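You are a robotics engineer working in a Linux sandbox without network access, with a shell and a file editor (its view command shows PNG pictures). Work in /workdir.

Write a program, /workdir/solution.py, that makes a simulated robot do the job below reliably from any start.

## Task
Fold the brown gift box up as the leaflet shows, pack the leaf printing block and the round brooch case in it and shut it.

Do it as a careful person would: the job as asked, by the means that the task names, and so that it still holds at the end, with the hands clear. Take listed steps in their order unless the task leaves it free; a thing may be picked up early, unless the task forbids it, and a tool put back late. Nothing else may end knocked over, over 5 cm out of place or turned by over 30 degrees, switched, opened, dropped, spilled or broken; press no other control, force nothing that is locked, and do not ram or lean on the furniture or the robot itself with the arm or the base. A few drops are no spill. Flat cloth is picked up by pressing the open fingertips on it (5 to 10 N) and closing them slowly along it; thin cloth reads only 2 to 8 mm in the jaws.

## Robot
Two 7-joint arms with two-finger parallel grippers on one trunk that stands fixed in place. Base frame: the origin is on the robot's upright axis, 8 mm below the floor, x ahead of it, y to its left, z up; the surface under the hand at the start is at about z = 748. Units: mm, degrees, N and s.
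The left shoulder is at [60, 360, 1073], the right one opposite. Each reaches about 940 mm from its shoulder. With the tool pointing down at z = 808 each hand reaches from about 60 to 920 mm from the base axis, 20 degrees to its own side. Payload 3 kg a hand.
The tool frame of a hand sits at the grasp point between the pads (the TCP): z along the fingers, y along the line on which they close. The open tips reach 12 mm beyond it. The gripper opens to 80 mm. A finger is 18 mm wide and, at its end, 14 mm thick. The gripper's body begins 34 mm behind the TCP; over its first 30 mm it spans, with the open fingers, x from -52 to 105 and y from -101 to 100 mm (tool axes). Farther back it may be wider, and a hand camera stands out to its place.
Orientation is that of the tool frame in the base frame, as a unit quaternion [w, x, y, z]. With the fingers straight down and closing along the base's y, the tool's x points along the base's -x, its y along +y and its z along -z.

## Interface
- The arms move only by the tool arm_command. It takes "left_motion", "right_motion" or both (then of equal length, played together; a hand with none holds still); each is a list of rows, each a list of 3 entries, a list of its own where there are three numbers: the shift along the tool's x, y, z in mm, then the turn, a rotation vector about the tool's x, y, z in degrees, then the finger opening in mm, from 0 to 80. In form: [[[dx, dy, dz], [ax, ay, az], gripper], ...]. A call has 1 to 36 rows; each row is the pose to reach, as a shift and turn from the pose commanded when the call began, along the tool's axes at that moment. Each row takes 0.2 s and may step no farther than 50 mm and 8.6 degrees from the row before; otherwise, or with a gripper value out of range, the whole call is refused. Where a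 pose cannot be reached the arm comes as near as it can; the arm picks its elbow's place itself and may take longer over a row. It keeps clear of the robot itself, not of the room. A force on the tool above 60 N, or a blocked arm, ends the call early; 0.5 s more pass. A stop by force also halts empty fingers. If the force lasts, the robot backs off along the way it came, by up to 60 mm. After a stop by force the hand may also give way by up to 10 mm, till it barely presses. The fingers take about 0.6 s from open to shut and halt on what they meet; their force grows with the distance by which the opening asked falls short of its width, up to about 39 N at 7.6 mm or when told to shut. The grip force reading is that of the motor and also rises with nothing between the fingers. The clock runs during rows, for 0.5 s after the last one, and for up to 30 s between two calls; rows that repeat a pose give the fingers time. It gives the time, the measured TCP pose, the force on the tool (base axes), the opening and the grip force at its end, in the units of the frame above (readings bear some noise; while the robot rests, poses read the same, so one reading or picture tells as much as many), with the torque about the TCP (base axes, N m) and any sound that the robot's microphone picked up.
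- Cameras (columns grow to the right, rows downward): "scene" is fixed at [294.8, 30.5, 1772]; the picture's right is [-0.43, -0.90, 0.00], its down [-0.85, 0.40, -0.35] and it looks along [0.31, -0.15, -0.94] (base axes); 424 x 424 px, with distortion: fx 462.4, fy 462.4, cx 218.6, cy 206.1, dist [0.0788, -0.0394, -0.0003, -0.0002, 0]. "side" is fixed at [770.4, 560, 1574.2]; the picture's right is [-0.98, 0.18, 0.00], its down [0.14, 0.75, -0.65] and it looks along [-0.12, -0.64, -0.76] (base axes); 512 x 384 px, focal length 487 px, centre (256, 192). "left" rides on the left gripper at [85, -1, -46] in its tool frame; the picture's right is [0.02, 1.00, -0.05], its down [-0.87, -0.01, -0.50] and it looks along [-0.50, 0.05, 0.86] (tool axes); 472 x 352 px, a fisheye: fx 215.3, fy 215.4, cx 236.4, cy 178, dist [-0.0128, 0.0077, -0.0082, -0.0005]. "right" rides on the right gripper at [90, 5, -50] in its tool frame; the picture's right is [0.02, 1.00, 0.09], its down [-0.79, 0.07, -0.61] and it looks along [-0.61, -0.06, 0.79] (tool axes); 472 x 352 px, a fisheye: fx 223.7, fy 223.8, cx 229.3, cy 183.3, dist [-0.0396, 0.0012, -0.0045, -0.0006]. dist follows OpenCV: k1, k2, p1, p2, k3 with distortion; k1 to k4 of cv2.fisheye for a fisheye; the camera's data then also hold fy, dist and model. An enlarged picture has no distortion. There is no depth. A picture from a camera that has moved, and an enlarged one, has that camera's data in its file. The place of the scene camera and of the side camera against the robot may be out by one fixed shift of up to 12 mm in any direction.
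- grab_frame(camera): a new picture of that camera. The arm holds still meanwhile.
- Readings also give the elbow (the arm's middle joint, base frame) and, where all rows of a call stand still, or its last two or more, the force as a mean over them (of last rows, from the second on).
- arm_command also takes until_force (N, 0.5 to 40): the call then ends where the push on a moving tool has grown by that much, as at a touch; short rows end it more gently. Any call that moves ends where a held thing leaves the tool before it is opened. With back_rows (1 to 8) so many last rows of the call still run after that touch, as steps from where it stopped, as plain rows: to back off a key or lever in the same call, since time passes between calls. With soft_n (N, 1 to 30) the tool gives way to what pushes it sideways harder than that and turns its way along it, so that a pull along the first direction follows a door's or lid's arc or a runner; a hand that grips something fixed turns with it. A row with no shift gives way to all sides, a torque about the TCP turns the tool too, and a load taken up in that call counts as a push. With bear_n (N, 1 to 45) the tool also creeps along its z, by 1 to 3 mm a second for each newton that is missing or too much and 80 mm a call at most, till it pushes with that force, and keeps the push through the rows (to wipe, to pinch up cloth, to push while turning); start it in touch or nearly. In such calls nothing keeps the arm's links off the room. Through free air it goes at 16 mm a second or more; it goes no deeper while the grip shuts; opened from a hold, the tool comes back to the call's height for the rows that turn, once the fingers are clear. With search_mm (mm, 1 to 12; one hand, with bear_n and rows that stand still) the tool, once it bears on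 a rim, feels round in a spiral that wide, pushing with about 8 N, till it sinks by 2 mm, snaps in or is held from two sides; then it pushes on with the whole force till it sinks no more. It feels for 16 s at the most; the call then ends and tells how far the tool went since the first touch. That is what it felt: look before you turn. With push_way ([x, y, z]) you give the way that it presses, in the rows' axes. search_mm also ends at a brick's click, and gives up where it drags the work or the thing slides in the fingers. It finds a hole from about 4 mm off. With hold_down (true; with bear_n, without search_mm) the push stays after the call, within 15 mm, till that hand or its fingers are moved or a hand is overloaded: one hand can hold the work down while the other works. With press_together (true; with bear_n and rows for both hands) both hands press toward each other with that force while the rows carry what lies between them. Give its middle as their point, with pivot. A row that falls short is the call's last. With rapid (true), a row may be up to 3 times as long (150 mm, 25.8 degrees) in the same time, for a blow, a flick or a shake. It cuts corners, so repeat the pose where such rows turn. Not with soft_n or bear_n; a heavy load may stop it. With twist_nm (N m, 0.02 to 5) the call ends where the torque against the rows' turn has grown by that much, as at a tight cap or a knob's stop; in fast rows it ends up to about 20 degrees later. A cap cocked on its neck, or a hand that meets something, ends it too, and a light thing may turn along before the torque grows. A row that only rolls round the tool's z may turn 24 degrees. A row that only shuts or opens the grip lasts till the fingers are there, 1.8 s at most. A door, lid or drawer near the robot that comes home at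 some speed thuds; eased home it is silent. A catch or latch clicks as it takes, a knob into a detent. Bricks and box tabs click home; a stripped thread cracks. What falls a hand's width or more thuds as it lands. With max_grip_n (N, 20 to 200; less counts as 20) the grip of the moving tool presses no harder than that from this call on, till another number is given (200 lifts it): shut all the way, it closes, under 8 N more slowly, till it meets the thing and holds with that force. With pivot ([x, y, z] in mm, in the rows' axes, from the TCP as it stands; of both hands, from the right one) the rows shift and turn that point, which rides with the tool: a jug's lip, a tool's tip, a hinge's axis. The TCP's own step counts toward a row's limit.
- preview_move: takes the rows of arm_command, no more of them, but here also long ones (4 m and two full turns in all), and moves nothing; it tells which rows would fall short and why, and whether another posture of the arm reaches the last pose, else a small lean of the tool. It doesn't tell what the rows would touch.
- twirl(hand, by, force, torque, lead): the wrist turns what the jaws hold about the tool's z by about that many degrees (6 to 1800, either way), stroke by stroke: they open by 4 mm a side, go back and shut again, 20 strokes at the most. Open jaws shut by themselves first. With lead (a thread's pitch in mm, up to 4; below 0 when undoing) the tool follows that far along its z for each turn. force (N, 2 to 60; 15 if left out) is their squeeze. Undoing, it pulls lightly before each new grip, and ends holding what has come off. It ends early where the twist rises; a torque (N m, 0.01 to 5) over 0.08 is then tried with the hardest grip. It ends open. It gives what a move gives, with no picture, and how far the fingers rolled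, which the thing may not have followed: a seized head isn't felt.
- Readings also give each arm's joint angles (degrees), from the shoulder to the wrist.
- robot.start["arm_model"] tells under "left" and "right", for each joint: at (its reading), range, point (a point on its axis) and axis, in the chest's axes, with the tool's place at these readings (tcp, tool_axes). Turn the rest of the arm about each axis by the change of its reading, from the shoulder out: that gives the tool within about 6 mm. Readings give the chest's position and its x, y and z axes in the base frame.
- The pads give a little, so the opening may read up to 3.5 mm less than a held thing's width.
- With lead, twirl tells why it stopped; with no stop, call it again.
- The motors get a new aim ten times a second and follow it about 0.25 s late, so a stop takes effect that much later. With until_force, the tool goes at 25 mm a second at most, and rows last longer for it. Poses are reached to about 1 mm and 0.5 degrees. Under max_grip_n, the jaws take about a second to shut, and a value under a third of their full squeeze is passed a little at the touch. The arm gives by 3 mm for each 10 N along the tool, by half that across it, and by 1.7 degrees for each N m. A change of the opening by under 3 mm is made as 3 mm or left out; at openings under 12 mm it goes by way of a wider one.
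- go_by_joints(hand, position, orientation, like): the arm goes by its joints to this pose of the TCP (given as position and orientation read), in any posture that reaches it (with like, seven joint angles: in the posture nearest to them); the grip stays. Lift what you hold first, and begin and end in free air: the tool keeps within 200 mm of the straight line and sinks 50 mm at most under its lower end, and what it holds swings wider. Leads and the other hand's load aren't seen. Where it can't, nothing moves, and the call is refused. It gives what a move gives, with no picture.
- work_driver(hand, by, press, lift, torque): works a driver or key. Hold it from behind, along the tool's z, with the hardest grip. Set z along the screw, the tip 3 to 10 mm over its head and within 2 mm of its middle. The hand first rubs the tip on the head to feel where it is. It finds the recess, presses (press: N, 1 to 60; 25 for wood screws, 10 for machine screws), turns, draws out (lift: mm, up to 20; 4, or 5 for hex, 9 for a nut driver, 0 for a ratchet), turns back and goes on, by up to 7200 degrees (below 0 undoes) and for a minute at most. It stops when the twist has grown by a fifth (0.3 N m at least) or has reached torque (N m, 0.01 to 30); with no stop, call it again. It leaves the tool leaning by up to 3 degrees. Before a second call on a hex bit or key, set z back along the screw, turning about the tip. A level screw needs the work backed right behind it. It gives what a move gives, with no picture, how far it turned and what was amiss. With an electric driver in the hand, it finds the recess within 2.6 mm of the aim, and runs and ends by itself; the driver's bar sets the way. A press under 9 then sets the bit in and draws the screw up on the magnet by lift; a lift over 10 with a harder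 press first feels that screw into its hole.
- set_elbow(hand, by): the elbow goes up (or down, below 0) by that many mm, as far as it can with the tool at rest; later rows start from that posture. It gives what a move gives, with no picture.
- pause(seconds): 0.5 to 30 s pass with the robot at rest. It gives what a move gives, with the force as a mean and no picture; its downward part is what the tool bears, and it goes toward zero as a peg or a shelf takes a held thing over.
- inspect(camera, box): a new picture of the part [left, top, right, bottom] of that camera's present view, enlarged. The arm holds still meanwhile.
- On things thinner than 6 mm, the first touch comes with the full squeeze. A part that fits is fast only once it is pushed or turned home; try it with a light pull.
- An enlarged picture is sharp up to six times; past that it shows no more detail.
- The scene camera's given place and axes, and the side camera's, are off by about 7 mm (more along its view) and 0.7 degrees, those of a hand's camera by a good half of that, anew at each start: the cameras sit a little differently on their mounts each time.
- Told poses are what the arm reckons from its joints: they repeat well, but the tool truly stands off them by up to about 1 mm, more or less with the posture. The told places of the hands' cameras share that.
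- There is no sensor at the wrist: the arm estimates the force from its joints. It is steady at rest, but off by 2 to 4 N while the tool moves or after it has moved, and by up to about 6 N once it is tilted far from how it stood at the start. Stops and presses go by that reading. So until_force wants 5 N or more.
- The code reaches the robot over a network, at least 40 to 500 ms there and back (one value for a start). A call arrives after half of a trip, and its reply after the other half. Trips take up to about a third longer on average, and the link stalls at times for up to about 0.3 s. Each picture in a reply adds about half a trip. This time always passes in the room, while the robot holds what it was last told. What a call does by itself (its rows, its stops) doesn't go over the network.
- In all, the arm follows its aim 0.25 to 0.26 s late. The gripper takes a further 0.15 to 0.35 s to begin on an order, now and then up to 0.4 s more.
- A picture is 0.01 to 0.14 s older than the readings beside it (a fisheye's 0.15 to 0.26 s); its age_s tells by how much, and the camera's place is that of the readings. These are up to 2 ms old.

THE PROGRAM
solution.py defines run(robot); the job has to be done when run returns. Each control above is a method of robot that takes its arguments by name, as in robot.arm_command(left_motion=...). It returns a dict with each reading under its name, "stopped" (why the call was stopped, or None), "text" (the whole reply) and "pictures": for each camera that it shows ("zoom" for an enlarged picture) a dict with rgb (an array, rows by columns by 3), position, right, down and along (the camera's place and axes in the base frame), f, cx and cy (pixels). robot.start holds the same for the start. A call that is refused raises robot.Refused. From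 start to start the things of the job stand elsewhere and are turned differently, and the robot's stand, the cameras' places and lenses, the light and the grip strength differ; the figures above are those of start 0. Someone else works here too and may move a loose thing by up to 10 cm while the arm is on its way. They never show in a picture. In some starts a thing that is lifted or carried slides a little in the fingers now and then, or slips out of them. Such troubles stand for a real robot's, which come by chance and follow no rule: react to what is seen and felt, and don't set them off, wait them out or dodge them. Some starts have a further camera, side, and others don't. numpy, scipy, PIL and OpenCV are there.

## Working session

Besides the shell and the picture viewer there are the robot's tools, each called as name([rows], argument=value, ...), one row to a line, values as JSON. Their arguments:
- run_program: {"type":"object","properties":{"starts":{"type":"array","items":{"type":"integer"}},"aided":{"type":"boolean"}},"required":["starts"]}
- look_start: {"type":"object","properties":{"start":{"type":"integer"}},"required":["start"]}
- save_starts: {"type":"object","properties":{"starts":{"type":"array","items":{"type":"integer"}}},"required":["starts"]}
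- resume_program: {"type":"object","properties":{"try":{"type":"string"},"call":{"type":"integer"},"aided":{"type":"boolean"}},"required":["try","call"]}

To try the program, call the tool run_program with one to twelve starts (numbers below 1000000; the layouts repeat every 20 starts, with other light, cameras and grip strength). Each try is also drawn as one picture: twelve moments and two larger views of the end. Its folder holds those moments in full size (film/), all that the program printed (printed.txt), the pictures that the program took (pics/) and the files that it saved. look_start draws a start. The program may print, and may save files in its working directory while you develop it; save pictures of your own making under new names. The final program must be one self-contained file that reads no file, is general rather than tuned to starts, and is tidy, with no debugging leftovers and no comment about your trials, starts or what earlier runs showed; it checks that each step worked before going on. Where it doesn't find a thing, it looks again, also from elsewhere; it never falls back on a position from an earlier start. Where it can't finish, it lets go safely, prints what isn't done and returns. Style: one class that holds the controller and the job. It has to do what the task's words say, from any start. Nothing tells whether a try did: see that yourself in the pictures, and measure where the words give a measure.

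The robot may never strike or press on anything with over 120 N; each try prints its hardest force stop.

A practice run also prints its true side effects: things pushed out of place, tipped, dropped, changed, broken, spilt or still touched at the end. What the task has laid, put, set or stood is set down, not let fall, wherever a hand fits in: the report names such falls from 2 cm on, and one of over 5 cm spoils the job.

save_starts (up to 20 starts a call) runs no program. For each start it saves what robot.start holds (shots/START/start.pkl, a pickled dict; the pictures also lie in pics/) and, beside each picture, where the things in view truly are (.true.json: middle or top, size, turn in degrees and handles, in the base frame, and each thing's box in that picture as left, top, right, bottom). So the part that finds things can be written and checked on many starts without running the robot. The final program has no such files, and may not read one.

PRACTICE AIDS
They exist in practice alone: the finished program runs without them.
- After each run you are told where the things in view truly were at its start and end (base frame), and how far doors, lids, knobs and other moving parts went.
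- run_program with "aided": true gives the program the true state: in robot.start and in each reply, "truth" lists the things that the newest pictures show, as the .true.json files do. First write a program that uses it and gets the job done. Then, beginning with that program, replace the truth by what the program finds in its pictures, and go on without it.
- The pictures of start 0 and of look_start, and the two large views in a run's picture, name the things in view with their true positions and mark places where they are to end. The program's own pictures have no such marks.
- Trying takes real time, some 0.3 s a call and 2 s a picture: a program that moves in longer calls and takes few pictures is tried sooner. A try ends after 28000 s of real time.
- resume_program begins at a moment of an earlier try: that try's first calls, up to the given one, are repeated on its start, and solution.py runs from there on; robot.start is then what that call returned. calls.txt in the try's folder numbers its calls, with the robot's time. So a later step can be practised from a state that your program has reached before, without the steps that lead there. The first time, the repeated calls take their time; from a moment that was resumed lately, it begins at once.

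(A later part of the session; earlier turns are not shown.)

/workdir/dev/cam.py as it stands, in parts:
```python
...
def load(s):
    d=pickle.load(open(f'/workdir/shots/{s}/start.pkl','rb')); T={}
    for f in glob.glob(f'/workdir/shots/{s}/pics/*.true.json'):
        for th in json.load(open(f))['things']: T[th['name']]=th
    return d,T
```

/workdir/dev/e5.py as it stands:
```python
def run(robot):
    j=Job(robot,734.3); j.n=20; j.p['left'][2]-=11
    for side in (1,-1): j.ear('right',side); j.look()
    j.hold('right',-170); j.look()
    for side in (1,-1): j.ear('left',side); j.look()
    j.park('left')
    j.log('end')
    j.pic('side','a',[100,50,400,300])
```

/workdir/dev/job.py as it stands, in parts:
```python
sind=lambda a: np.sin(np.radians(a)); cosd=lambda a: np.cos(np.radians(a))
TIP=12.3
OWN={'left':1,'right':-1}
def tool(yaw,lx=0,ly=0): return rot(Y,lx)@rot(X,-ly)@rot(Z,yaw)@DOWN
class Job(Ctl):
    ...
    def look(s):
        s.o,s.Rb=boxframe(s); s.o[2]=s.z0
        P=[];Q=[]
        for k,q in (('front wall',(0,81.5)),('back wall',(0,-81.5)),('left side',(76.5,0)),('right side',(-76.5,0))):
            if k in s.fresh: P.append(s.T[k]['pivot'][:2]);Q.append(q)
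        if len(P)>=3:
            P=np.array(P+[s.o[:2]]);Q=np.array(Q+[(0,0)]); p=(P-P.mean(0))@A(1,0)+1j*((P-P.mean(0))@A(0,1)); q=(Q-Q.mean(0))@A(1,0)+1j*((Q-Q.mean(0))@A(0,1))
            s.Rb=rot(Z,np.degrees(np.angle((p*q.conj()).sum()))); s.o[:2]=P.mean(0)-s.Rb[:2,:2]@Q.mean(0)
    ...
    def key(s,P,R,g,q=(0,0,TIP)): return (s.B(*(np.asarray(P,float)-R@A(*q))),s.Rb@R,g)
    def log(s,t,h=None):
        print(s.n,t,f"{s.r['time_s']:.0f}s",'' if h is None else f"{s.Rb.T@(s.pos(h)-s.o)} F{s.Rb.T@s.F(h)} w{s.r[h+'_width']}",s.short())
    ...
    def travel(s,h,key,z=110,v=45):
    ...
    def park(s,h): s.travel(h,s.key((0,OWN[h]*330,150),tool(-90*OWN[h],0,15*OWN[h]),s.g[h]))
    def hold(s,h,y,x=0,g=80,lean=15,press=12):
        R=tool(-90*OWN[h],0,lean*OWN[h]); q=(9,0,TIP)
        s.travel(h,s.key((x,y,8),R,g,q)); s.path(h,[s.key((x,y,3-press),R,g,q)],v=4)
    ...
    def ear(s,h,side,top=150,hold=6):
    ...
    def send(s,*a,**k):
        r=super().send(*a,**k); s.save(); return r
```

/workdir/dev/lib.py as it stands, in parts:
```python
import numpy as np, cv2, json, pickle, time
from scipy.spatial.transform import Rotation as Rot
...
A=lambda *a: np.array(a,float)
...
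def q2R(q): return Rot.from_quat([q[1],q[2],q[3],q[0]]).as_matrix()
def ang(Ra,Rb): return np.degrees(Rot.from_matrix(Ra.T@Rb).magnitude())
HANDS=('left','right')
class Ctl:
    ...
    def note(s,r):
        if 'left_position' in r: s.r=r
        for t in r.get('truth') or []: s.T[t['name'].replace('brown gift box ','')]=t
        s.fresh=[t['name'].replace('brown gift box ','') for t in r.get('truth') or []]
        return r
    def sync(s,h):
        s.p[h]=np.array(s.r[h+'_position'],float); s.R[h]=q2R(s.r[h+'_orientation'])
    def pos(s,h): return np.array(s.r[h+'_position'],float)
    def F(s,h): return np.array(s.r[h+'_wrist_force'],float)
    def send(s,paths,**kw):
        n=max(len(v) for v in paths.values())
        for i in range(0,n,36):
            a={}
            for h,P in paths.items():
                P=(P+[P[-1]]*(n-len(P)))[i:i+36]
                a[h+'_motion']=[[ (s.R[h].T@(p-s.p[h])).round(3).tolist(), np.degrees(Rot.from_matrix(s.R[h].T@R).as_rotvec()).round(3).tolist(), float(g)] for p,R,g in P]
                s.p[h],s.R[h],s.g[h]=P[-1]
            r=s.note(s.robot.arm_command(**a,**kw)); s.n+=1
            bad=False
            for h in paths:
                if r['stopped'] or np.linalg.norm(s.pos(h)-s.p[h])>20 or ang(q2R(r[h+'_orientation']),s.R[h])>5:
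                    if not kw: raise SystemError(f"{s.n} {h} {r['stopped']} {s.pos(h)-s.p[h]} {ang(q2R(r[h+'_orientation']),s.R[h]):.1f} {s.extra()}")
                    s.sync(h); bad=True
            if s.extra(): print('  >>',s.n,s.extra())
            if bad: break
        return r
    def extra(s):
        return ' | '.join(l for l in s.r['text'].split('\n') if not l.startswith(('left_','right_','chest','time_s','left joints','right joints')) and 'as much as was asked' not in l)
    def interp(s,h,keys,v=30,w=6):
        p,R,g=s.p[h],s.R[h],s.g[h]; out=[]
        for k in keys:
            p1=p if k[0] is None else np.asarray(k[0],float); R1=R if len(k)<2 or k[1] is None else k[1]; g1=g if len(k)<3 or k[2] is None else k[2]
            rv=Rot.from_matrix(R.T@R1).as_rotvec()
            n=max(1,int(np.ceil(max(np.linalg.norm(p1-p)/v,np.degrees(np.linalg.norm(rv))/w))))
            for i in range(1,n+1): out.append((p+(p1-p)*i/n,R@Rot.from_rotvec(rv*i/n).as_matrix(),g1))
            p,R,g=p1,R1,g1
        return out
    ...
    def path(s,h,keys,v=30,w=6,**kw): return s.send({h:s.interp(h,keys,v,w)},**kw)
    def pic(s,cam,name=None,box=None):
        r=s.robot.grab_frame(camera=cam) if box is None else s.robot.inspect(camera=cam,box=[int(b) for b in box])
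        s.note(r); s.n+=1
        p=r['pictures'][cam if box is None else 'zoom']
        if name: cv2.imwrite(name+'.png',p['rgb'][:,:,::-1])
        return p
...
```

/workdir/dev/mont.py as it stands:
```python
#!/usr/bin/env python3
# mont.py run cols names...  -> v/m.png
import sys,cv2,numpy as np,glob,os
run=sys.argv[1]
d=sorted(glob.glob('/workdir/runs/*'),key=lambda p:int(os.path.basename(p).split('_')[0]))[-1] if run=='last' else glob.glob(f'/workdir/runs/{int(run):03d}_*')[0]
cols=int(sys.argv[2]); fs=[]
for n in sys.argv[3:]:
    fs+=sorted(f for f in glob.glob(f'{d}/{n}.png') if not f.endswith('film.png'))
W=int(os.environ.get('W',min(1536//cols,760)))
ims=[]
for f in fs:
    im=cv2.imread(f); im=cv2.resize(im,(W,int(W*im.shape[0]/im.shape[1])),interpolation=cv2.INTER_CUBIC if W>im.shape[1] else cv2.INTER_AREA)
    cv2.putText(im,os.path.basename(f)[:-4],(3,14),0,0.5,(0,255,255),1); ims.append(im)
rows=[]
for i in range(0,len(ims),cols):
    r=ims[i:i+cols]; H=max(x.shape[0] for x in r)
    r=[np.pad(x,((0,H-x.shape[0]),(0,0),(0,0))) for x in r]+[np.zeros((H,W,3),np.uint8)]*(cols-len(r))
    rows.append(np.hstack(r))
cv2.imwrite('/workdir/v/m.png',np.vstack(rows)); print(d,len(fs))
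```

View /workdir/v/leaf.png

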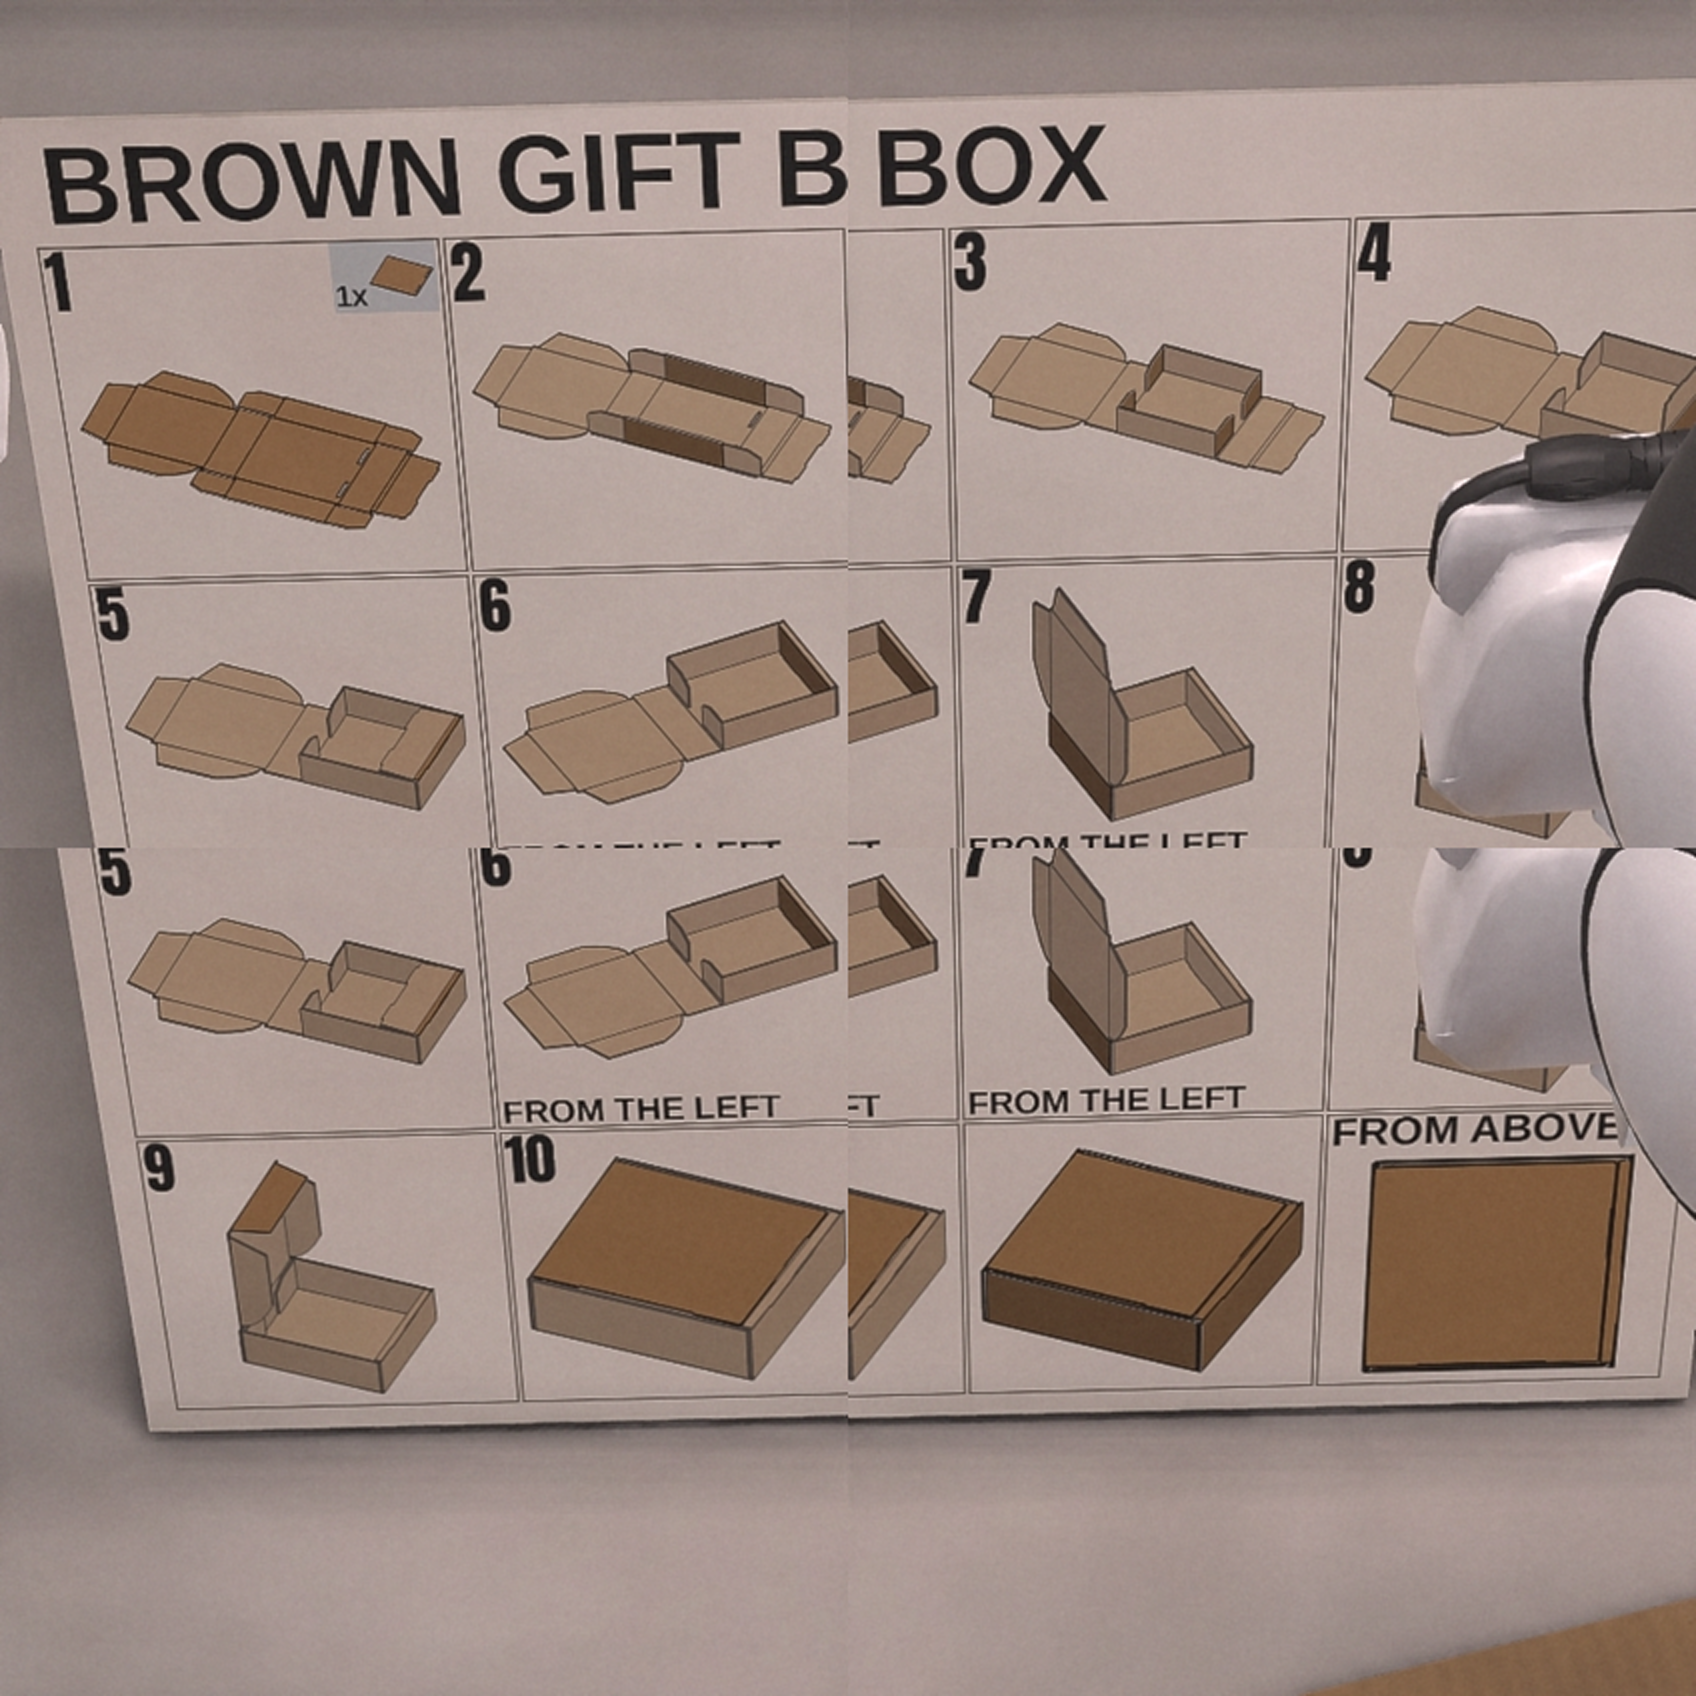

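View /workdir/v/blank.png

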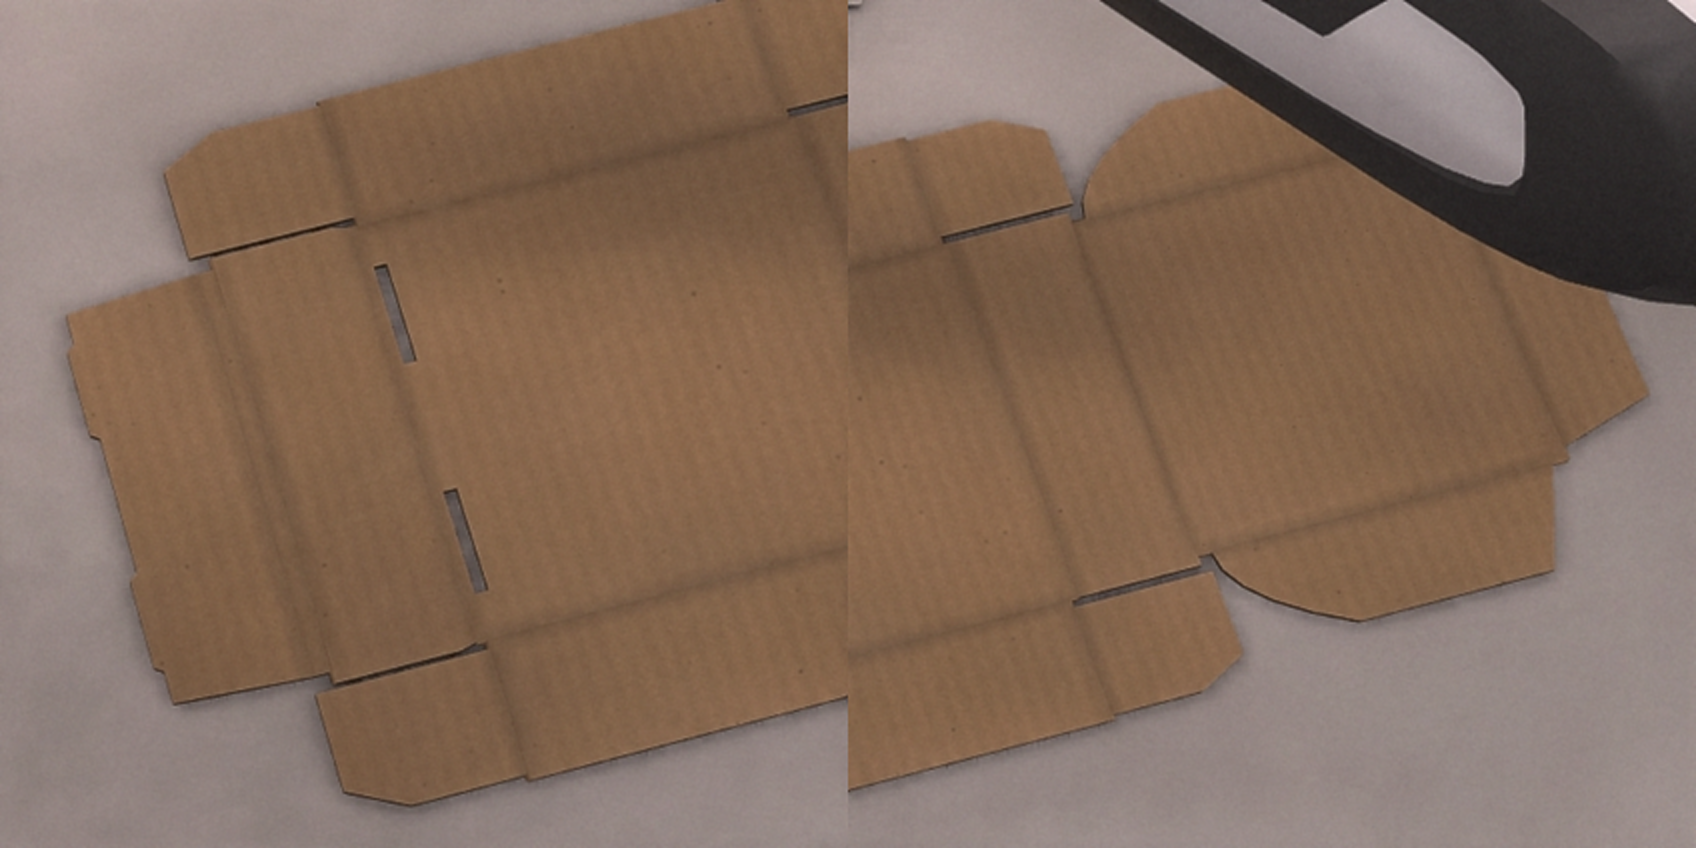

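```bash
cd /workdir && python3 -c "
import json,glob
T={}
for s in (4,):
  for f in glob.glob(f'shots/{s}/pics/*.true.json'):
    for t in json.load(open(f))['things']: T[t['name']]=t
for k,t in T.items():
    t=dict(t); t.pop('box'); print(t)
"
```

```text
{'name': 'brown gift box', 'centre': [436.0, -230.0, 736.0], 'size': [153.0, 163.0, 3.0], 'yaw': -172.0, 'tilt': 0, 'foot_top_z': [734.0, 737.0]}
{'name': 'leaf printing block', 'centre': [464.0, 168.0, 755.0], 'size': [82.0, 50.0, 16.0], 'yaw': -127.0, 'tilt': 0, 'foot_top_z': [747.0, 763.0]}Traceback (most recent call last):
  File "<string>", line 8, in <module>
    t=dict(t); t.pop('box'); print(t)
               ~~~~~^^^^^^^
KeyError: 'box'
```

```bash
cd /workdir && python3 - <<'E'
import re
s=open('dev/lib.py').read()
old=s[s.index("    def send(s,paths,**kw):"):s.index("    def extra(s):")]
new='''    def send(s,paths,**kw):
        n=max(len(v) for v in paths.values())
        paths={h:P+[P[-1]]*(n-len(P)) for h,P in paths.items()}
        while n:
            a={}; m=min(n,36)
            for h,P in paths.items():
                a[h+'_motion']=[[ (s.R[h].T@(p-s.p[h])).round(3).tolist(), np.degrees(Rot.from_matrix(s.R[h].T@R).as_rotvec()).round(3).tolist(), float(g)] for p,R,g in P[:m]]
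                s.p[h],s.R[h],s.g[h]=P[m-1]
            r=s.note(s.robot.arm_command(**a,**kw)); s.n+=1
            if r['stopped'] and 'held thing left' in r['stopped']:
                m=int(re.search(r'row (\\d+)',r['stopped']).group(1))
                print('  slip',s.n,m,'Fz',s.F('left')[2],s.F('right')[2])
                for h in paths: s.sync(h)
                paths={h:s.interp(h,[P[m-1]],40,8)+P[m:] for h,P in paths.items()}
                n=max(len(v) for v in paths.values())
                paths={h:[P[0]]*(n-len(P))+P for h,P in paths.items()}
                continue
            bad=False
            for h in paths:
                if r['stopped'] or np.linalg.norm(s.pos(h)-s.p[h])>20 or ang(q2R(r[h+'_orientation']),s.R[h])>5:
                    if not kw: raise SystemError(f"{s.n} {h} {r['stopped']} {s.pos(h)-s.p[h]} {ang(q2R(r[h+'_orientation']),s.R[h]):.1f} {s.extra()}")
                    s.sync(h); bad=True
            if s.extra(): print('  >>',s.n,s.extra())
            if bad: break
            paths={h:P[m:] for h,P in paths.items()}; n-=m
        return r
'''
s=s.replace(old,new).replace("import numpy as np, cv2, json, pickle, time","import numpy as np, cv2, json, pickle, time, re")
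open('dev/lib.py','w').write(s)
E
cat dev/lib.py dev/job.py dev/e5.py > solution.py
```

```text
(no output)
```

resume_program(try="014_start4", call=20, aided=true)

```text
start 4: the program ran to its end; ended at 173 s after 28 calls; force stops 0; side effects: gift box lid is still touched; picture: runs/016_start4/film.png
truly, at the start (base frame, mm): brown gift box middle [436.0, -230.0, 736.0], turned -172.0 degrees; leaf printing block middle [464.0, 168.0, 755.0], turned -127.0 degrees; brown gift box inside top [436.0, -232.0, 737.0], turned -172.0 degrees; round brooch case middle [418.0, 233.0, 755.0], turned 130.0 degrees; brown gift box left side middle [536.0, -216.0, 736.0], turned to -0.0 degrees (shut 90.0, open 0.0); brown gift box left back ear middle [551.0, -320.0, 736.0], turned to 0.0 degrees (shut 90.0, open 0.0); gift box leaflet middle [773.0, -202.0, 867.0], turned -98.0 degrees; brown gift box back wall middle [451.0, -335.0, 736.0], turned to -0.0 degrees (shut 90.0, open 0.0); brown gift box left front ear middle [520.0, -109.0, 736.0], turned to -0.0 degrees (shut 90.0, open 0.0); goods board middle [431.0, 209.0, 741.0], turned -151.0 degrees; brown gift box front wall middle [420.0, -125.0, 736.0], turned to -0.0 degrees (shut 90.0, open 0.0); brown gift box left lid wing middle [556.0, -425.0, 736.0], turned to 0.0 degrees (shut 90.0, open 0.0); brown gift box wall top middle [416.0, -98.0, 736.0], turned to -0.0 degrees (shut 90.0, open 0.0); brown gift box right side middle [336.0, -245.0, 736.0], turned to -0.0 degrees (shut 90.0, open 0.0); brown gift box lid middle [466.0, -435.0, 736.0], turned to 0.0 degrees (shut 90.0, open 0.0); brown gift box right back ear middle [351.0, -350.0, 736.0], turned to 0.0 degrees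 (shut 90.0, open 0.0)
truly, at the end (base frame, mm): brown gift box middle [434.0, -231.0, 736.0], turned -171.0 degrees; leaf printing block middle [464.0, 168.0, 755.0], turned -127.0 degrees; brown gift box inside top [434.0, -232.0, 738.0], turned -171.0 degrees; brown gift box lid middle [467.0, -435.0, 736.0], turned to 0.6 degrees (shut 90.0, open 0.0); brown gift box back wall middle [451.0, -336.0, 736.0], turned to -0.8 degrees (shut 90.0, open 0.0); brown gift box left lid wing middle [557.0, -424.0, 736.0], turned to 0.1 degrees (shut 90.0, open 0.0); brown gift box right back ear middle [394.0, -318.0, 765.0], turned to 85.9 degrees (shut 90.0, open 0.0); brown gift box left back ear middle [500.0, -301.0, 765.0], turned to 87.3 degrees (shut 90.0, open 0.0); brown gift box right lid wing middle [377.0, -453.0, 736.0], turned to 0.2 degrees (shut 90.0, open 0.0); brown gift box lid flap middle [482.0, -531.0, 736.0], turned to 0.0 degrees (shut 90.0, open 0.0); brown gift box left side middle [514.0, -218.0, 761.0], turned to 80.0 degrees (shut 90.0, open 0.0); brown gift box right side middle [354.0, -243.0, 761.0], turned to 79.9 degrees (shut 90.0, open 0.0); goods board middle [431.0, 209.0, 741.0], turned -151.0 degrees; brown gift box inner wall middle [409.0, -71.0, 737.0], turned to 0.0 degrees (shut 90.0, open 0.0); brown gift box left front ear middle [473.0, -143.0, 765.0], turned to 85.6 degrees (shut 90.0, open 0.0); brown gift box right front ear middle [370.0, -159.0, 765.0], turned to 85.8 degrees (shut 90.0, open 0.0)
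truly, parts that move: brown gift box left side turns from 90 (shut) to 0 (open) degrees: -0 at the start, -0 to 87.1 on the way, 80 at the end; brown gift box left back ear turns from 90 (shut) to 0 (open) degrees: 0 at the start, 0 to 148.4 on the way, 87.3 at the end; brown gift box back wall turns from 90 (shut) to 0 (open) degrees: -0 at the start, -1.5 to 0.1 on the way, -0.8 at the end; brown gift box left front ear turns from 90 (shut) to 0 (open) degrees: -0 at the start, -0 to 149.7 on the way, 85.6 at the end; brown gift box front wall turns from 90 (shut) to 0 (open) degrees: -0 at the start, -0.1 to 0.7 on the way, 0.7 at the end; brown gift box left lid wing turns from 90 (shut) to 0 (open) degrees: 0 at the start, 0 to 0.1 on the way, 0.1 at the end; brown gift box wall top turns from 90 (shut) to 0 (open) degrees: -0 at the start, -0.2 to -0 on the way, 0 at the end; brown gift box right side turns from 90 (shut) to 0 (open) degrees: -0 at the start, -0 to 88.2 on the way, 79.9 at the end
22 in 81s [  78.1 -119.6   44.7] F[1.2 0.  1. ] w12.9 Ls=79 Rs=80 Lbe=5 [436,-231,736,-172,t0]
  slip 23 5 Fz 3.0 -1.9
24 turned 87s [ 57.  -42.9  43.7] F[-0.7 -3.4  0.7] w5.3 Ls=85 Lbe=148 [435,-231,736,-172,t0]
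  slip 26 4 Fz 1.4 1.9
27 rest 98s [ 36.4 -81.7  43.3] F[-0.2  0.   0. ] w30.0 Ls=80 Lbe=87 [435,-232,736,-172,t0]
29 in 104s [ -77.9 -119.1   43.2] F[-0.  -0.2  0.6] w13.3 Rbe=5
  slip 30 5 Fz -0.4 0.3
31 turned 109s [-57.3 -43.3  43.3] F[ 0.6 -0.5  0.3] w4.9 Rs=87 Rbe=148 [432,-231,736,-171,t0]
33 rest 119s [-37.  -82.   43.3] F[-1.  -0.7  0.5] w30.4 Rs=80 Rbe=86 [433,-231,736,-171,t0]
37 in 134s [ 77.5 119.   54.8] F[1.4 0.5 0.2] w12.9 Lfe=5
38 turned 138s [57.7 43.1 55.3] F[ 0.1  0.1 -0.5] w4.6 Ls=87 Lfe=150 [433,-231,737,-171,t0]
40 rest 148s [36.1 81.7 54.9] F[ 0.1  0.5 -0.4] w29.6 Ls=80 Lfe=86 [433,-231,736,-171,t0]
42 in 153s [-77.8 119.7  54.5] F[-0.3 -0.5  0.7] w13.7 Rfe=6
43 turned 158s [-57.1  42.7  54.8] F[-0.9 -1.  -0.8] w5.3 Rs=86 Rfe=148 bw=-2 lid=1 [433,-231,737,-171,t0]
  slip 45 4 Fz 0.8 5.4
46 rest 169s [-36.3  82.2  43.2] F[ 0.5 -0.6  1.3] w30.0 Rs=80 Rfe=86 [434,-231,736,-171,t0]
47 end 173s
```

```bash
cd /workdir && ls runs/016_start4 runs/016_start4/film && tail -3 runs/016_start4/calls.txt && head -3 runs/016_start4/calls.txt && python3 dev/mont.py last 2 a 'film/*end*'
```

```text
runs/016_start4:
a.png
calls.txt
film
film.png
pics
printed.txt
solution.py
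state.pkl

runs/016_start4/film:
00_75s.png
01_81s.png
02_87s.png
03_102s.png
04_109s.png
05_116s.png
06_123s.png
07_131s.png
08_138s.png
09_158s.png
10_166s.png
11_173s.png
46 169.2 s arm_command
47 173.0 s arm_command
48 173.2 s inspect
1 3.6 s arm_command
2 5.3 s arm_command
3 9.2 s arm_command
/workdir/runs/016_start4 1
```

View /workdir/v/m.png

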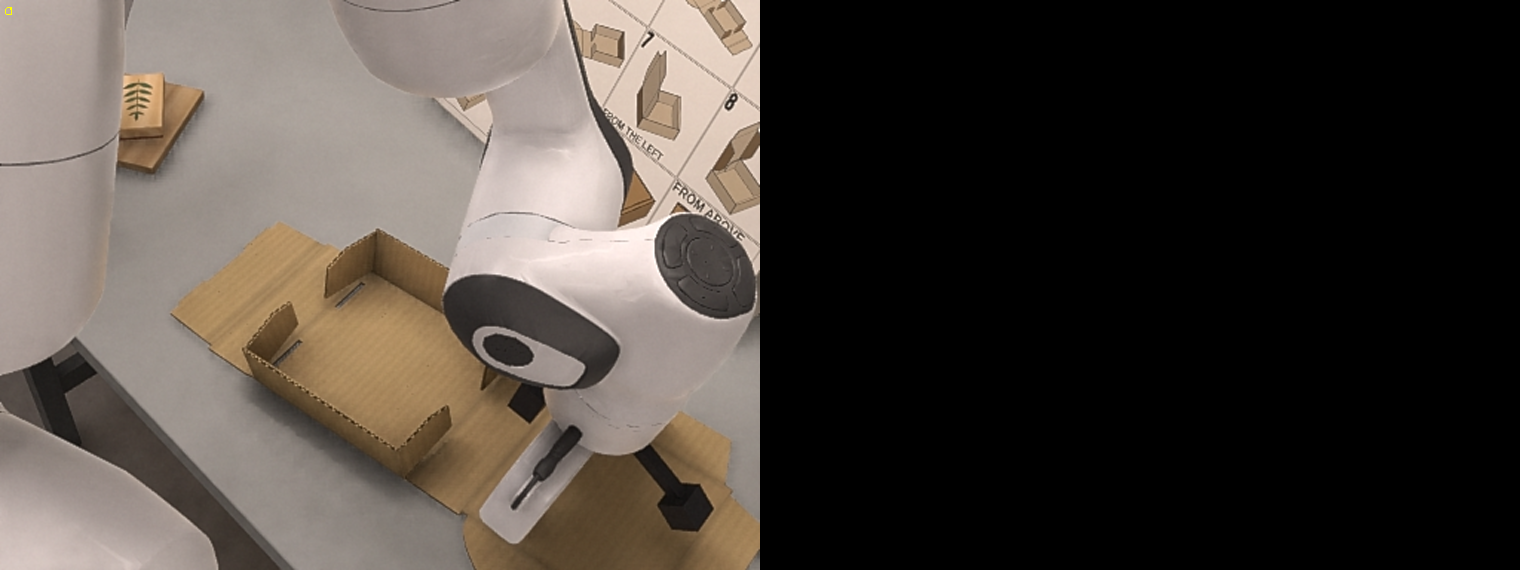

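```bash
cd /workdir && python3 - <<'E'
s=open('dev/lib.py').read()
s=s.replace("""                print('  slip',s.n,m,'Fz',s.F('left')[2],s.F('right')[2])
                for h in paths: s.sync(h)
""","""                print('  slip',s.n,m)
                for h in HANDS:
                    paths.setdefault(h,[(s.p[h],s.R[h],s.g[h])]*n); s.sync(h)
""")
open('dev/lib.py','w').write(s)
E
cat >> dev/job.py <<'E'
    def lift_end(s,h,hinge,edge,top=60):
        e=OWN[h]; R=tool(0,0,2.5*e); q=(0,-14*e,TIP); L=abs(edge-hinge)
        def K(a,pre,dz=0):
            r=L-pre
            return s.key((0,hinge+e*(r*cosd(a)+.9*sind(a)),1.5+r*sind(a)-.9*cosd(a)+dz),R,0,q)
        s.travel(h,K(0,-6,4)); s.path(h,[K(0,-6,-.5),K(0,4.5,-.5)],v=2.5); s.log('edge',h)
        s.path(h,[K(a,4.5+a/55) for a in range(4,top+1,4)]); s.log('lifted',h)
    def front(s,h='left'):
        D=lambda a:A(0,cosd(a),sind(a)); N=lambda a:D(a-90)
        def inner(th,dr,d): return A(0,81.5,1.5)+49*D(th)+7*D((th+dr)/2)+d*D(dr)+1.5*N(dr)
        def KA(P,L,g,outer=True): return s.key(P,tool(0,0,L),g,(0,-g/2-14*outer,TIP))
        def KB(P,L,g): return s.key(P,tool(0,0,L),g,(0,g/2,TIP))
        e=inner(0,60,46.5)
        s.path(h,[KA(e+A(0,12,-4),2.5,0),KA(A(0,192,25),5,0),KA(A(0,192,10),15,0)],v=8); s.log('rest',h)
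        for ks in ([(5,35,36,20,0),(14,55,36,25,0),(25,80,38,30,10)],[(34,100,40,33,25),(43,122,42,35,40)],[(50,138,44,37,48),(56,150,48,37,48)]):
            out=[]
            for th,dr,d,L,g in ks:
                P=inner(th,dr,d)
                if dr<90-L: P=inner(th,dr,46.5)-10*D(90-L)
                out.append(KA(P,L,g))
            s.path(h,out,v=6); s.log('push',h)
        for k in ((A(0,98,40),33,47),(A(0,83,40),22,47),(A(0,83,40),10,42),(A(0,83,34),0,30),(A(0,83,16),0,28)):
            s.path(h,[KB(*k)],v=5,w=3); s.log('roll',h)
        s.pic('side','a',[100,50,400,300])
        for g in (18,12,8):
            s.path(h,[KB(A(0,83,16),0,max(g,10))[:2]+(g,)]*3,v=2); s.log('pinch',h); print(s.r[h+'_finger_force'])
E
cat > dev/e6.py <<'E'
def run(robot):
    j=Job(robot,resume=(16,47)); j.sync('right')
    j.hold('right',-108); j.look()
    j.lift_end('left',134,184)
    j.front()
    j.path('left',[(None,None,30)]*3); j.log('open')
    j.park('left'); j.log('end')
    j.pic('side','b',[100,50,400,300])
E
cat > dev/mk.sh <<'E'
#!/bin/sh
cd /workdir; cat dev/lib.py dev/job.py dev/$1.py > solution.py; python3 -m py_compile solution.py
E
chmod +x dev/mk.sh; dev/mk.sh e6
```

```text
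(no output)
```

resume_program(try="016_start4", call=47, aided=true)

```text
start 4: the program crashed; ended at 214 s after 20 calls; force stops 0; side effects: gift box inner is still touched; gift box back is still touched; picture: runs/017_start4/film.png
truly, at the start (base frame, mm): brown gift box middle [436.0, -230.0, 736.0], turned -172.0 degrees; leaf printing block middle [464.0, 168.0, 755.0], turned -127.0 degrees; brown gift box inside top [436.0, -232.0, 737.0], turned -172.0 degrees; round brooch case middle [418.0, 233.0, 755.0], turned 130.0 degrees; brown gift box left side middle [536.0, -216.0, 736.0], turned to -0.0 degrees (shut 90.0, open 0.0); brown gift box left back ear middle [551.0, -320.0, 736.0], turned to 0.0 degrees (shut 90.0, open 0.0); gift box leaflet middle [773.0, -202.0, 867.0], turned -98.0 degrees; brown gift box back wall middle [451.0, -335.0, 736.0], turned to -0.0 degrees (shut 90.0, open 0.0); brown gift box left front ear middle [520.0, -109.0, 736.0], turned to -0.0 degrees (shut 90.0, open 0.0); goods board middle [431.0, 209.0, 741.0], turned -151.0 degrees; brown gift box front wall middle [420.0, -125.0, 736.0], turned to -0.0 degrees (shut 90.0, open 0.0); brown gift box left lid wing middle [556.0, -425.0, 736.0], turned to 0.0 degrees (shut 90.0, open 0.0); brown gift box wall top middle [416.0, -98.0, 736.0], turned to -0.0 degrees (shut 90.0, open 0.0); brown gift box right side middle [336.0, -245.0, 736.0], turned to -0.0 degrees (shut 90.0, open 0.0); brown gift box lid middle [466.0, -435.0, 736.0], turned to 0.0 degrees (shut 90.0, open 0.0); brown gift box right back ear middle [351.0, -350.0, 736.0], turned to 0.0 degrees (shut 90.0, open 0.0)
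truly, at the end (base frame, mm): brown gift box middle [434.0, -234.0, 759.0], turned -171.0 degrees; leaf printing block middle [464.0, 168.0, 755.0], turned -127.0 degrees; brown gift box inside top [434.0, -236.0, 760.0], turned -171.0 degrees; brown gift box front wall middle [422.0, -164.0, 806.0], turned to 90.6 degrees (shut 90.0, open 0.0); brown gift box inner wall middle [424.0, -172.0, 808.0], turned to 124.4 degrees (shut 90.0, open 0.0); brown gift box back wall middle [451.0, -335.0, 736.0], turned to 16.5 degrees (shut 90.0, open 0.0); brown gift box wall top middle [424.0, -174.0, 831.0], turned to 48.8 degrees (shut 90.0, open 0.0); brown gift box right front ear middle [375.0, -175.0, 806.0], turned to 89.8 degrees (shut 90.0, open 0.0); brown gift box left front ear middle [471.0, -159.0, 806.0], turned to 89.8 degrees (shut 90.0, open 0.0); brown gift box right back ear middle [398.0, -325.0, 761.0], turned to 85.9 degrees (shut 90.0, open 0.0); brown gift box left back ear middle [497.0, -308.0, 761.0], turned to 87.2 degrees (shut 90.0, open 0.0); brown gift box lid middle [467.0, -435.0, 737.0], turned to 0.5 degrees (shut 90.0, open 0.0); brown gift box right side middle [359.0, -253.0, 783.0], turned to 87.6 degrees (shut 90.0, open 0.0); brown gift box left side middle [512.0, -228.0, 783.0], turned to 87.6 degrees (shut 90.0, open 0.0); brown gift box right lid wing middle [378.0, -453.0, 737.0], turned to 0.2 degrees (shut 90.0, open 0.0); brown gift box left lid wing middle [558.0, -423.0, 737.0], turned to 0.1 degrees (shut 90.0, open 0.0)
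truly, parts that move: brown gift box left side turns from 90 (shut) to 0 (open) degrees: -0 at the start, -0 to 87.6 on the way, 87.6 at the end; brown gift box left back ear turns from 90 (shut) to 0 (open) degrees: 0 at the start, 0 to 148.4 on the way, 87.2 at the end; brown gift box back wall turns from 90 (shut) to 0 (open) degrees: -0 at the start, -1.5 to 16.5 on the way, 16.5 at the end; brown gift box left front ear turns from 90 (shut) to 0 (open) degrees: -0 at the start, -0 to 149.7 on the way, 89.8 at the end; brown gift box front wall turns from 90 (shut) to 0 (open) degrees: -0 at the start, -0.1 to 93 on the way, 90.6 at the end; brown gift box left lid wing turns from 90 (shut) to 0 (open) degrees: 0 at the start, 0 to 0.1 on the way, 0.1 at the end; brown gift box wall top turns from 90 (shut) to 0 (open) degrees: -0 at the start, -0.2 to 57.3 on the way, 48.8 at the end; brown gift box right side turns from 90 (shut) to 0 (open) degrees: -0 at the start, -0 to 88.2 on the way, 87.6 at the end
 183s [ -0.1 197.9  12.8] F[-2.3 11.   5.8] w0.0 Ls=80 Rs=80 Lfe=86 Rfe=86 Lbe=87 Rbe=86 [434,-231,736,-171,t0]
52 lifted 187s [  0.5 173.7  51.7] F[0.7 5.1 2.2] w0.0 wt=16 iw=45
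53 rest 189s [ -0.3 208.4  18.1] F[-0.6  0.3  0.9] w0.0 wt=6 iw=20
54 push 192s [ -0.1 162.2  66.9] F[-0.   3.7 -0.2] w9.9 fw=15 wt=19 iw=49 bw=2 [434,-231,738,-171,t2]
55 push 194s [ -0.2 133.2  69.3] F[1.  0.8 1.4] w40.3 fw=45 iw=58 bw=0 [434,-231,736,-171,t0]
56 push 196s [ -0.4 105.2  62.2] F[-0.2  0.7  3.7] w48.3 fw=66 wt=20 iw=66
57 roll 198s [-0.2 85.7 64. ] F[1.4 1.1 1.4] w48.3 Lfe=88 Rfe=88 fw=85 wt=18 iw=59
58 roll 199s [-0.7 65.8 61.3] F[-0.5  2.5  2.7] w48.3 Lfe=106 Rfe=106 fw=93 wt=21 iw=65
59 roll 201s [-0.5 64.6 62.5] F[-1.2  3.1 13.3] w42.2 Lfe=100 Rfe=100 fw=92 wt=19 iw=75
60 roll 203s [-0.4 64.6 59.9] F[-1.9  2.  25.4] w35.3 Ls=82 Rs=82 Lfe=95 Rfe=95 fw=91 wt=5 iw=102
61 roll 205s [ 0.5 68.3 44.3] F[-4.2 11.7 33.4] w29.6 Ls=84 Rs=84 Lfe=91 Rfe=91 wt=27 iw=108
63 pinch 207s [ 0.6 72.9 39.3] F[-0.4  4.6 22.5] w21.7 Ls=86 Rs=86 Lfe=90 Rfe=90 fw=89 wt=37 iw=116
27.9
64 pinch 209s [ 0.7 76.3 34.1] F[ 0.6  2.2 11.9] w13.3 Ls=87 Rs=87 fw=90 wt=49 iw=122
6.7
65 pinch 211s [ 0.6 78.6 31.5] F[0.4 1.8 7.8] w9.1 wt=57
21.8
66 open 213s  fw=89 wt=47 iw=113
Traceback (most recent call last):
  File "solution.py", line 210, in run
    j.park('left'); j.log('end')
    ~~~~~~^^^^^^^^
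  File "solution.py", line 138, in park
    def park(s,h): s.travel(h,s.key((0,OWN[h]*330,150),tool(-90*OWN[h],0,15*OWN[h]),s.g[h]))
                   ~~~~~~~~^^^^^^^^^^^^^^^^^^^^^^^^^^^^^^^^^^^^^^^^^^^^^^^^^^^^^^^^^^^^^^^^^
  File "solution.py", line 137, in travel
    s.send({h:rows})
    ~~~~~~^^^^^^^^^^
  File "solution.py", line 177, in send
    r=super().send(*a,**k); s.save(); return r
  File "solution.py", line 50, in send
    if not kw: raise SystemError(f"{s.n} {h} {r['stopped']} {s.pos(h)-s.p[h]} {ang(q2R(r[h+'_orientation']),s.R[h]):.1f} {s.extra()}")
               ^^^^^^^^^^^^^^^^^^^^^^^^^^^^^^^^^^^^^^^^^^^^^^^^^^^^^^^^^^^^^^^^^^^^^^^^^^^^^^^^^^^^^^^^^^^^^^^^^^^^^^^^^^^^^^^^^^^^^^^
SystemError: 67 left None [  39.4 -256.6  -88.3] 90.9 left hand out of reach, approached as far as the arm can: row 2 (row 2: the arm would meet the other arm; short by 33.0 mm and 0.0 degrees)
```

```bash
cd /workdir && cat > dev/e7.py <<'E'
def run(robot):
    j=Job(robot,resume=(17,65)); h='left'
    def K(z,g): return j.key((0,78,z),tool(0),g)
    j.path(h,[K(18,14)]*3); j.log('open',h)
    for z in (12,8,5,2,-1,-4):
        j.path(h,[K(z,14)],v=2); j.log('down',h)
    j.path(h,[K(-4,8)]*3,v=2); j.log('pinch',h)
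    j.path(h,[K(8,30)]*3,v=4); j.log('open',h)
    j.path(h,[K(80,30)],v=10); j.log('up',h)
    j.park('left'); j.log('end')
    j.pic('side','b',[150,120,290,240])
E
dev/mk.sh e7
```

```text
(no output)
```

resume_program(try="017_start4", call=65, aided=true)

```text
start 4: the program crashed; ended at 226 s after 11 calls; force stops 0; side effects: gift box inner is still touched; gift box back is still touched; picture: runs/018_start4/film.png
truly, at the start (base frame, mm): brown gift box middle [436.0, -230.0, 736.0], turned -172.0 degrees; leaf printing block middle [464.0, 168.0, 755.0], turned -127.0 degrees; brown gift box inside top [436.0, -232.0, 737.0], turned -172.0 degrees; round brooch case middle [418.0, 233.0, 755.0], turned 130.0 degrees; brown gift box left side middle [536.0, -216.0, 736.0], turned to -0.0 degrees (shut 90.0, open 0.0); brown gift box left back ear middle [551.0, -320.0, 736.0], turned to 0.0 degrees (shut 90.0, open 0.0); gift box leaflet middle [773.0, -202.0, 867.0], turned -98.0 degrees; brown gift box back wall middle [451.0, -335.0, 736.0], turned to -0.0 degrees (shut 90.0, open 0.0); brown gift box left front ear middle [520.0, -109.0, 736.0], turned to -0.0 degrees (shut 90.0, open 0.0); goods board middle [431.0, 209.0, 741.0], turned -151.0 degrees; brown gift box front wall middle [420.0, -125.0, 736.0], turned to -0.0 degrees (shut 90.0, open 0.0); brown gift box left lid wing middle [556.0, -425.0, 736.0], turned to 0.0 degrees (shut 90.0, open 0.0); brown gift box wall top middle [416.0, -98.0, 736.0], turned to -0.0 degrees (shut 90.0, open 0.0); brown gift box right side middle [336.0, -245.0, 736.0], turned to -0.0 degrees (shut 90.0, open 0.0); brown gift box lid middle [466.0, -435.0, 736.0], turned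 to 0.0 degrees (shut 90.0, open 0.0); brown gift box right back ear middle [351.0, -350.0, 736.0], turned to 0.0 degrees (shut 90.0, open 0.0)
truly, at the end (base frame, mm): brown gift box middle [435.0, -235.0, 764.0], turned -171.0 degrees; brown gift box inside top [435.0, -237.0, 765.0], turned -171.0 degrees; brown gift box front wall middle [424.0, -168.0, 816.0], turned to 90.3 degrees (shut 90.0, open 0.0); brown gift box back wall middle [451.0, -334.0, 736.0], turned to 20.3 degrees (shut 90.0, open 0.0); brown gift box inner wall middle [425.0, -175.0, 817.0], turned to 116.9 degrees (shut 90.0, open 0.0); brown gift box wall top middle [426.0, -180.0, 839.0], turned to 62.8 degrees (shut 90.0, open 0.0); brown gift box right front ear middle [377.0, -179.0, 816.0], turned to 89.8 degrees (shut 90.0, open 0.0); brown gift box left front ear middle [472.0, -163.0, 816.0], turned to 89.8 degrees (shut 90.0, open 0.0); brown gift box right back ear middle [399.0, -326.0, 760.0], turned to 85.9 degrees (shut 90.0, open 0.0); brown gift box left back ear middle [497.0, -309.0, 761.0], turned to 87.1 degrees (shut 90.0, open 0.0); brown gift box lid middle [468.0, -434.0, 736.0], turned to 0.4 degrees (shut 90.0, open 0.0); brown gift box right side middle [360.0, -256.0, 788.0], turned to 88.0 degrees (shut 90.0, open 0.0); brown gift box left side middle [512.0, -231.0, 788.0], turned to 88.0 degrees (shut 90.0, open 0.0); brown gift box right lid wing middle [378.0, -452.0, 736.0], turned to 0.2 degrees (shut 90.0, open 0.0); brown gift box left lid wing middle [558.0, -422.0, 736.0], turned to 0.1 degrees (shut 90.0, open 0.0); brown gift box lid flap middle [483.0, -529.0, 737.0], turned to 0.0 degrees (shut 90.0, open 0.0)
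truly, parts that move: brown gift box left side turns from 90 (shut) to 0 (open) degrees: -0 at the start, -0 to 88.3 on the way, 88 at the end; brown gift box left back ear turns from 90 (shut) to 0 (open) degrees: 0 at the start, 0 to 87.3 on the way, 87.1 at the end; brown gift box back wall turns from 90 (shut) to 0 (open) degrees: -0 at the start, -0.8 to 20.3 on the way, 20.3 at the end; brown gift box left front ear turns from 90 (shut) to 0 (open) degrees: -0 at the start, -0 to 106.5 on the way, 89.8 at the end; brown gift box front wall turns from 90 (shut) to 0 (open) degrees: -0 at the start, -0 to 93 on the way, 90.3 at the end; brown gift box left lid wing turns from 90 (shut) to 0 (open) degrees: 0 at the start, 0 to 0.1 on the way, 0.1 at the end; brown gift box wall top turns from 90 (shut) to 0 (open) degrees: -0 at the start, -0 to 69.9 on the way, 62.8 at the end; brown gift box right side turns from 90 (shut) to 0 (open) degrees: -0 at the start, -0 to 88.3 on the way, 88 at the end
66 open 212s [-0.8 77.6 30.6] F[ 0.8 -3.  -0.1] w14.4 Ls=88 Rs=88 Lfe=90 Rfe=90 Lbe=87 Rbe=86 fw=90 wt=53 iw=119 [434,-231,736,-171,t0]
67 down 214s [-1.  77.7 25.9] F[-0.2 -2.1  2.6] w14.4 iw=121
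68 down 215s [-0.7 77.7 21.7] F[ 0.  -3.1  3.4] w14.4 
69 down 216s [-0.6 77.6 21.6] F[-1.1 -2.5  8.6] w14.1 
70 down 217s [-0.8 77.1 21. ] F[-2.2  0.4 15.2] w14.1 wt=58 iw=116
71 down 218s [-0.4 76.5 20.5] F[-3.3  1.9 18.4] w14.1 wt=65 iw=109
72 down 219s [-0.4 76.3 20.1] F[-3.8  1.7 24.2] w14.1 wt=69 iw=105
73 pinch 221s [-0.4 77.  20.1] F[-3.6  5.  27.4] w12.5 [435,-231,736,-171,t0]
74 open 223s [-0.7 78.5 20.7] F[ 0.4 -2.1  1.2] w29.6 fw=89 wt=67 iw=100
  >> 75 left hand out of reach, approached as far as the arm can: row 7 (row 7: the arm would meet the other arm; short by 6.0 mm and 0.0 degrees)
75 up 225s [-1.4 73.3 73.8] F[  1.8 -22.  -15.6] w33.1 fw=90 wt=63 iw=116 bw=20 [435,-235,764,-171,t20]
Traceback (most recent call last):
  File "solution.py", line 213, in run
    j.park('left'); j.log('end')
    ~~~~~~^^^^^^^^
  File "solution.py", line 138, in park
    def park(s,h): s.travel(h,s.key((0,OWN[h]*330,150),tool(-90*OWN[h],0,15*OWN[h]),s.g[h]))
                   ~~~~~~~~^^^^^^^^^^^^^^^^^^^^^^^^^^^^^^^^^^^^^^^^^^^^^^^^^^^^^^^^^^^^^^^^^
  File "solution.py", line 137, in travel
    s.send({h:rows})
    ~~~~~~^^^^^^^^^^
  File "solution.py", line 177, in send
    r=super().send(*a,**k); s.save(); return r
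  File "solution.py", line 50, in send
    if not kw: raise SystemError(f"{s.n} {h} {r['stopped']} {s.pos(h)-s.p[h]} {ang(q2R(r[h+'_orientation']),s.R[h]):.1f} {s.extra()}")
               ^^^^^^^^^^^^^^^^^^^^^^^^^^^^^^^^^^^^^^^^^^^^^^^^^^^^^^^^^^^^^^^^^^^^^^^^^^^^^^^^^^^^^^^^^^^^^^^^^^^^^^^^^^^^^^^^^^^^^^^
SystemError: 76 left None [  38.9 -256.9  -88. ] 91.1 left hand out of reach, approached as far as the arm can: row 1 (row 1: the arm would meet the other arm; short by 18.0 mm and 0.0 degrees)
```

```bash
cd /workdir && cat > dev/e7.py <<'E'
def run(robot):
    j=Job(robot,resume=(17,65)); h='left'
    def K(z,g,y=77): return j.key((0,y,z),tool(0),g)
    j.path(h,[K(18,16)]*3+[K(10,16)],v=4); j.log('open',h)
    j.path(h,[K(10,9.5)]*3); j.log('pinch',h); print(j.r[h+'_finger_force'])
    for z in (6,2,-2,-6):
        j.path(h,[K(z,9.5)],v=2); j.log('down',h); print(j.r[h+'_finger_force'])
    j.path(h,[K(12,30)]*3,v=4); j.log('open',h)
    j.park('right')
    j.path(h,[K(80,30)],v=10); j.log('up',h)
    j.park('left'); j.log('end')
    j.pic('side','b',[150,120,290,240])
E
dev/mk.sh e7
```

```text
(no output)
```

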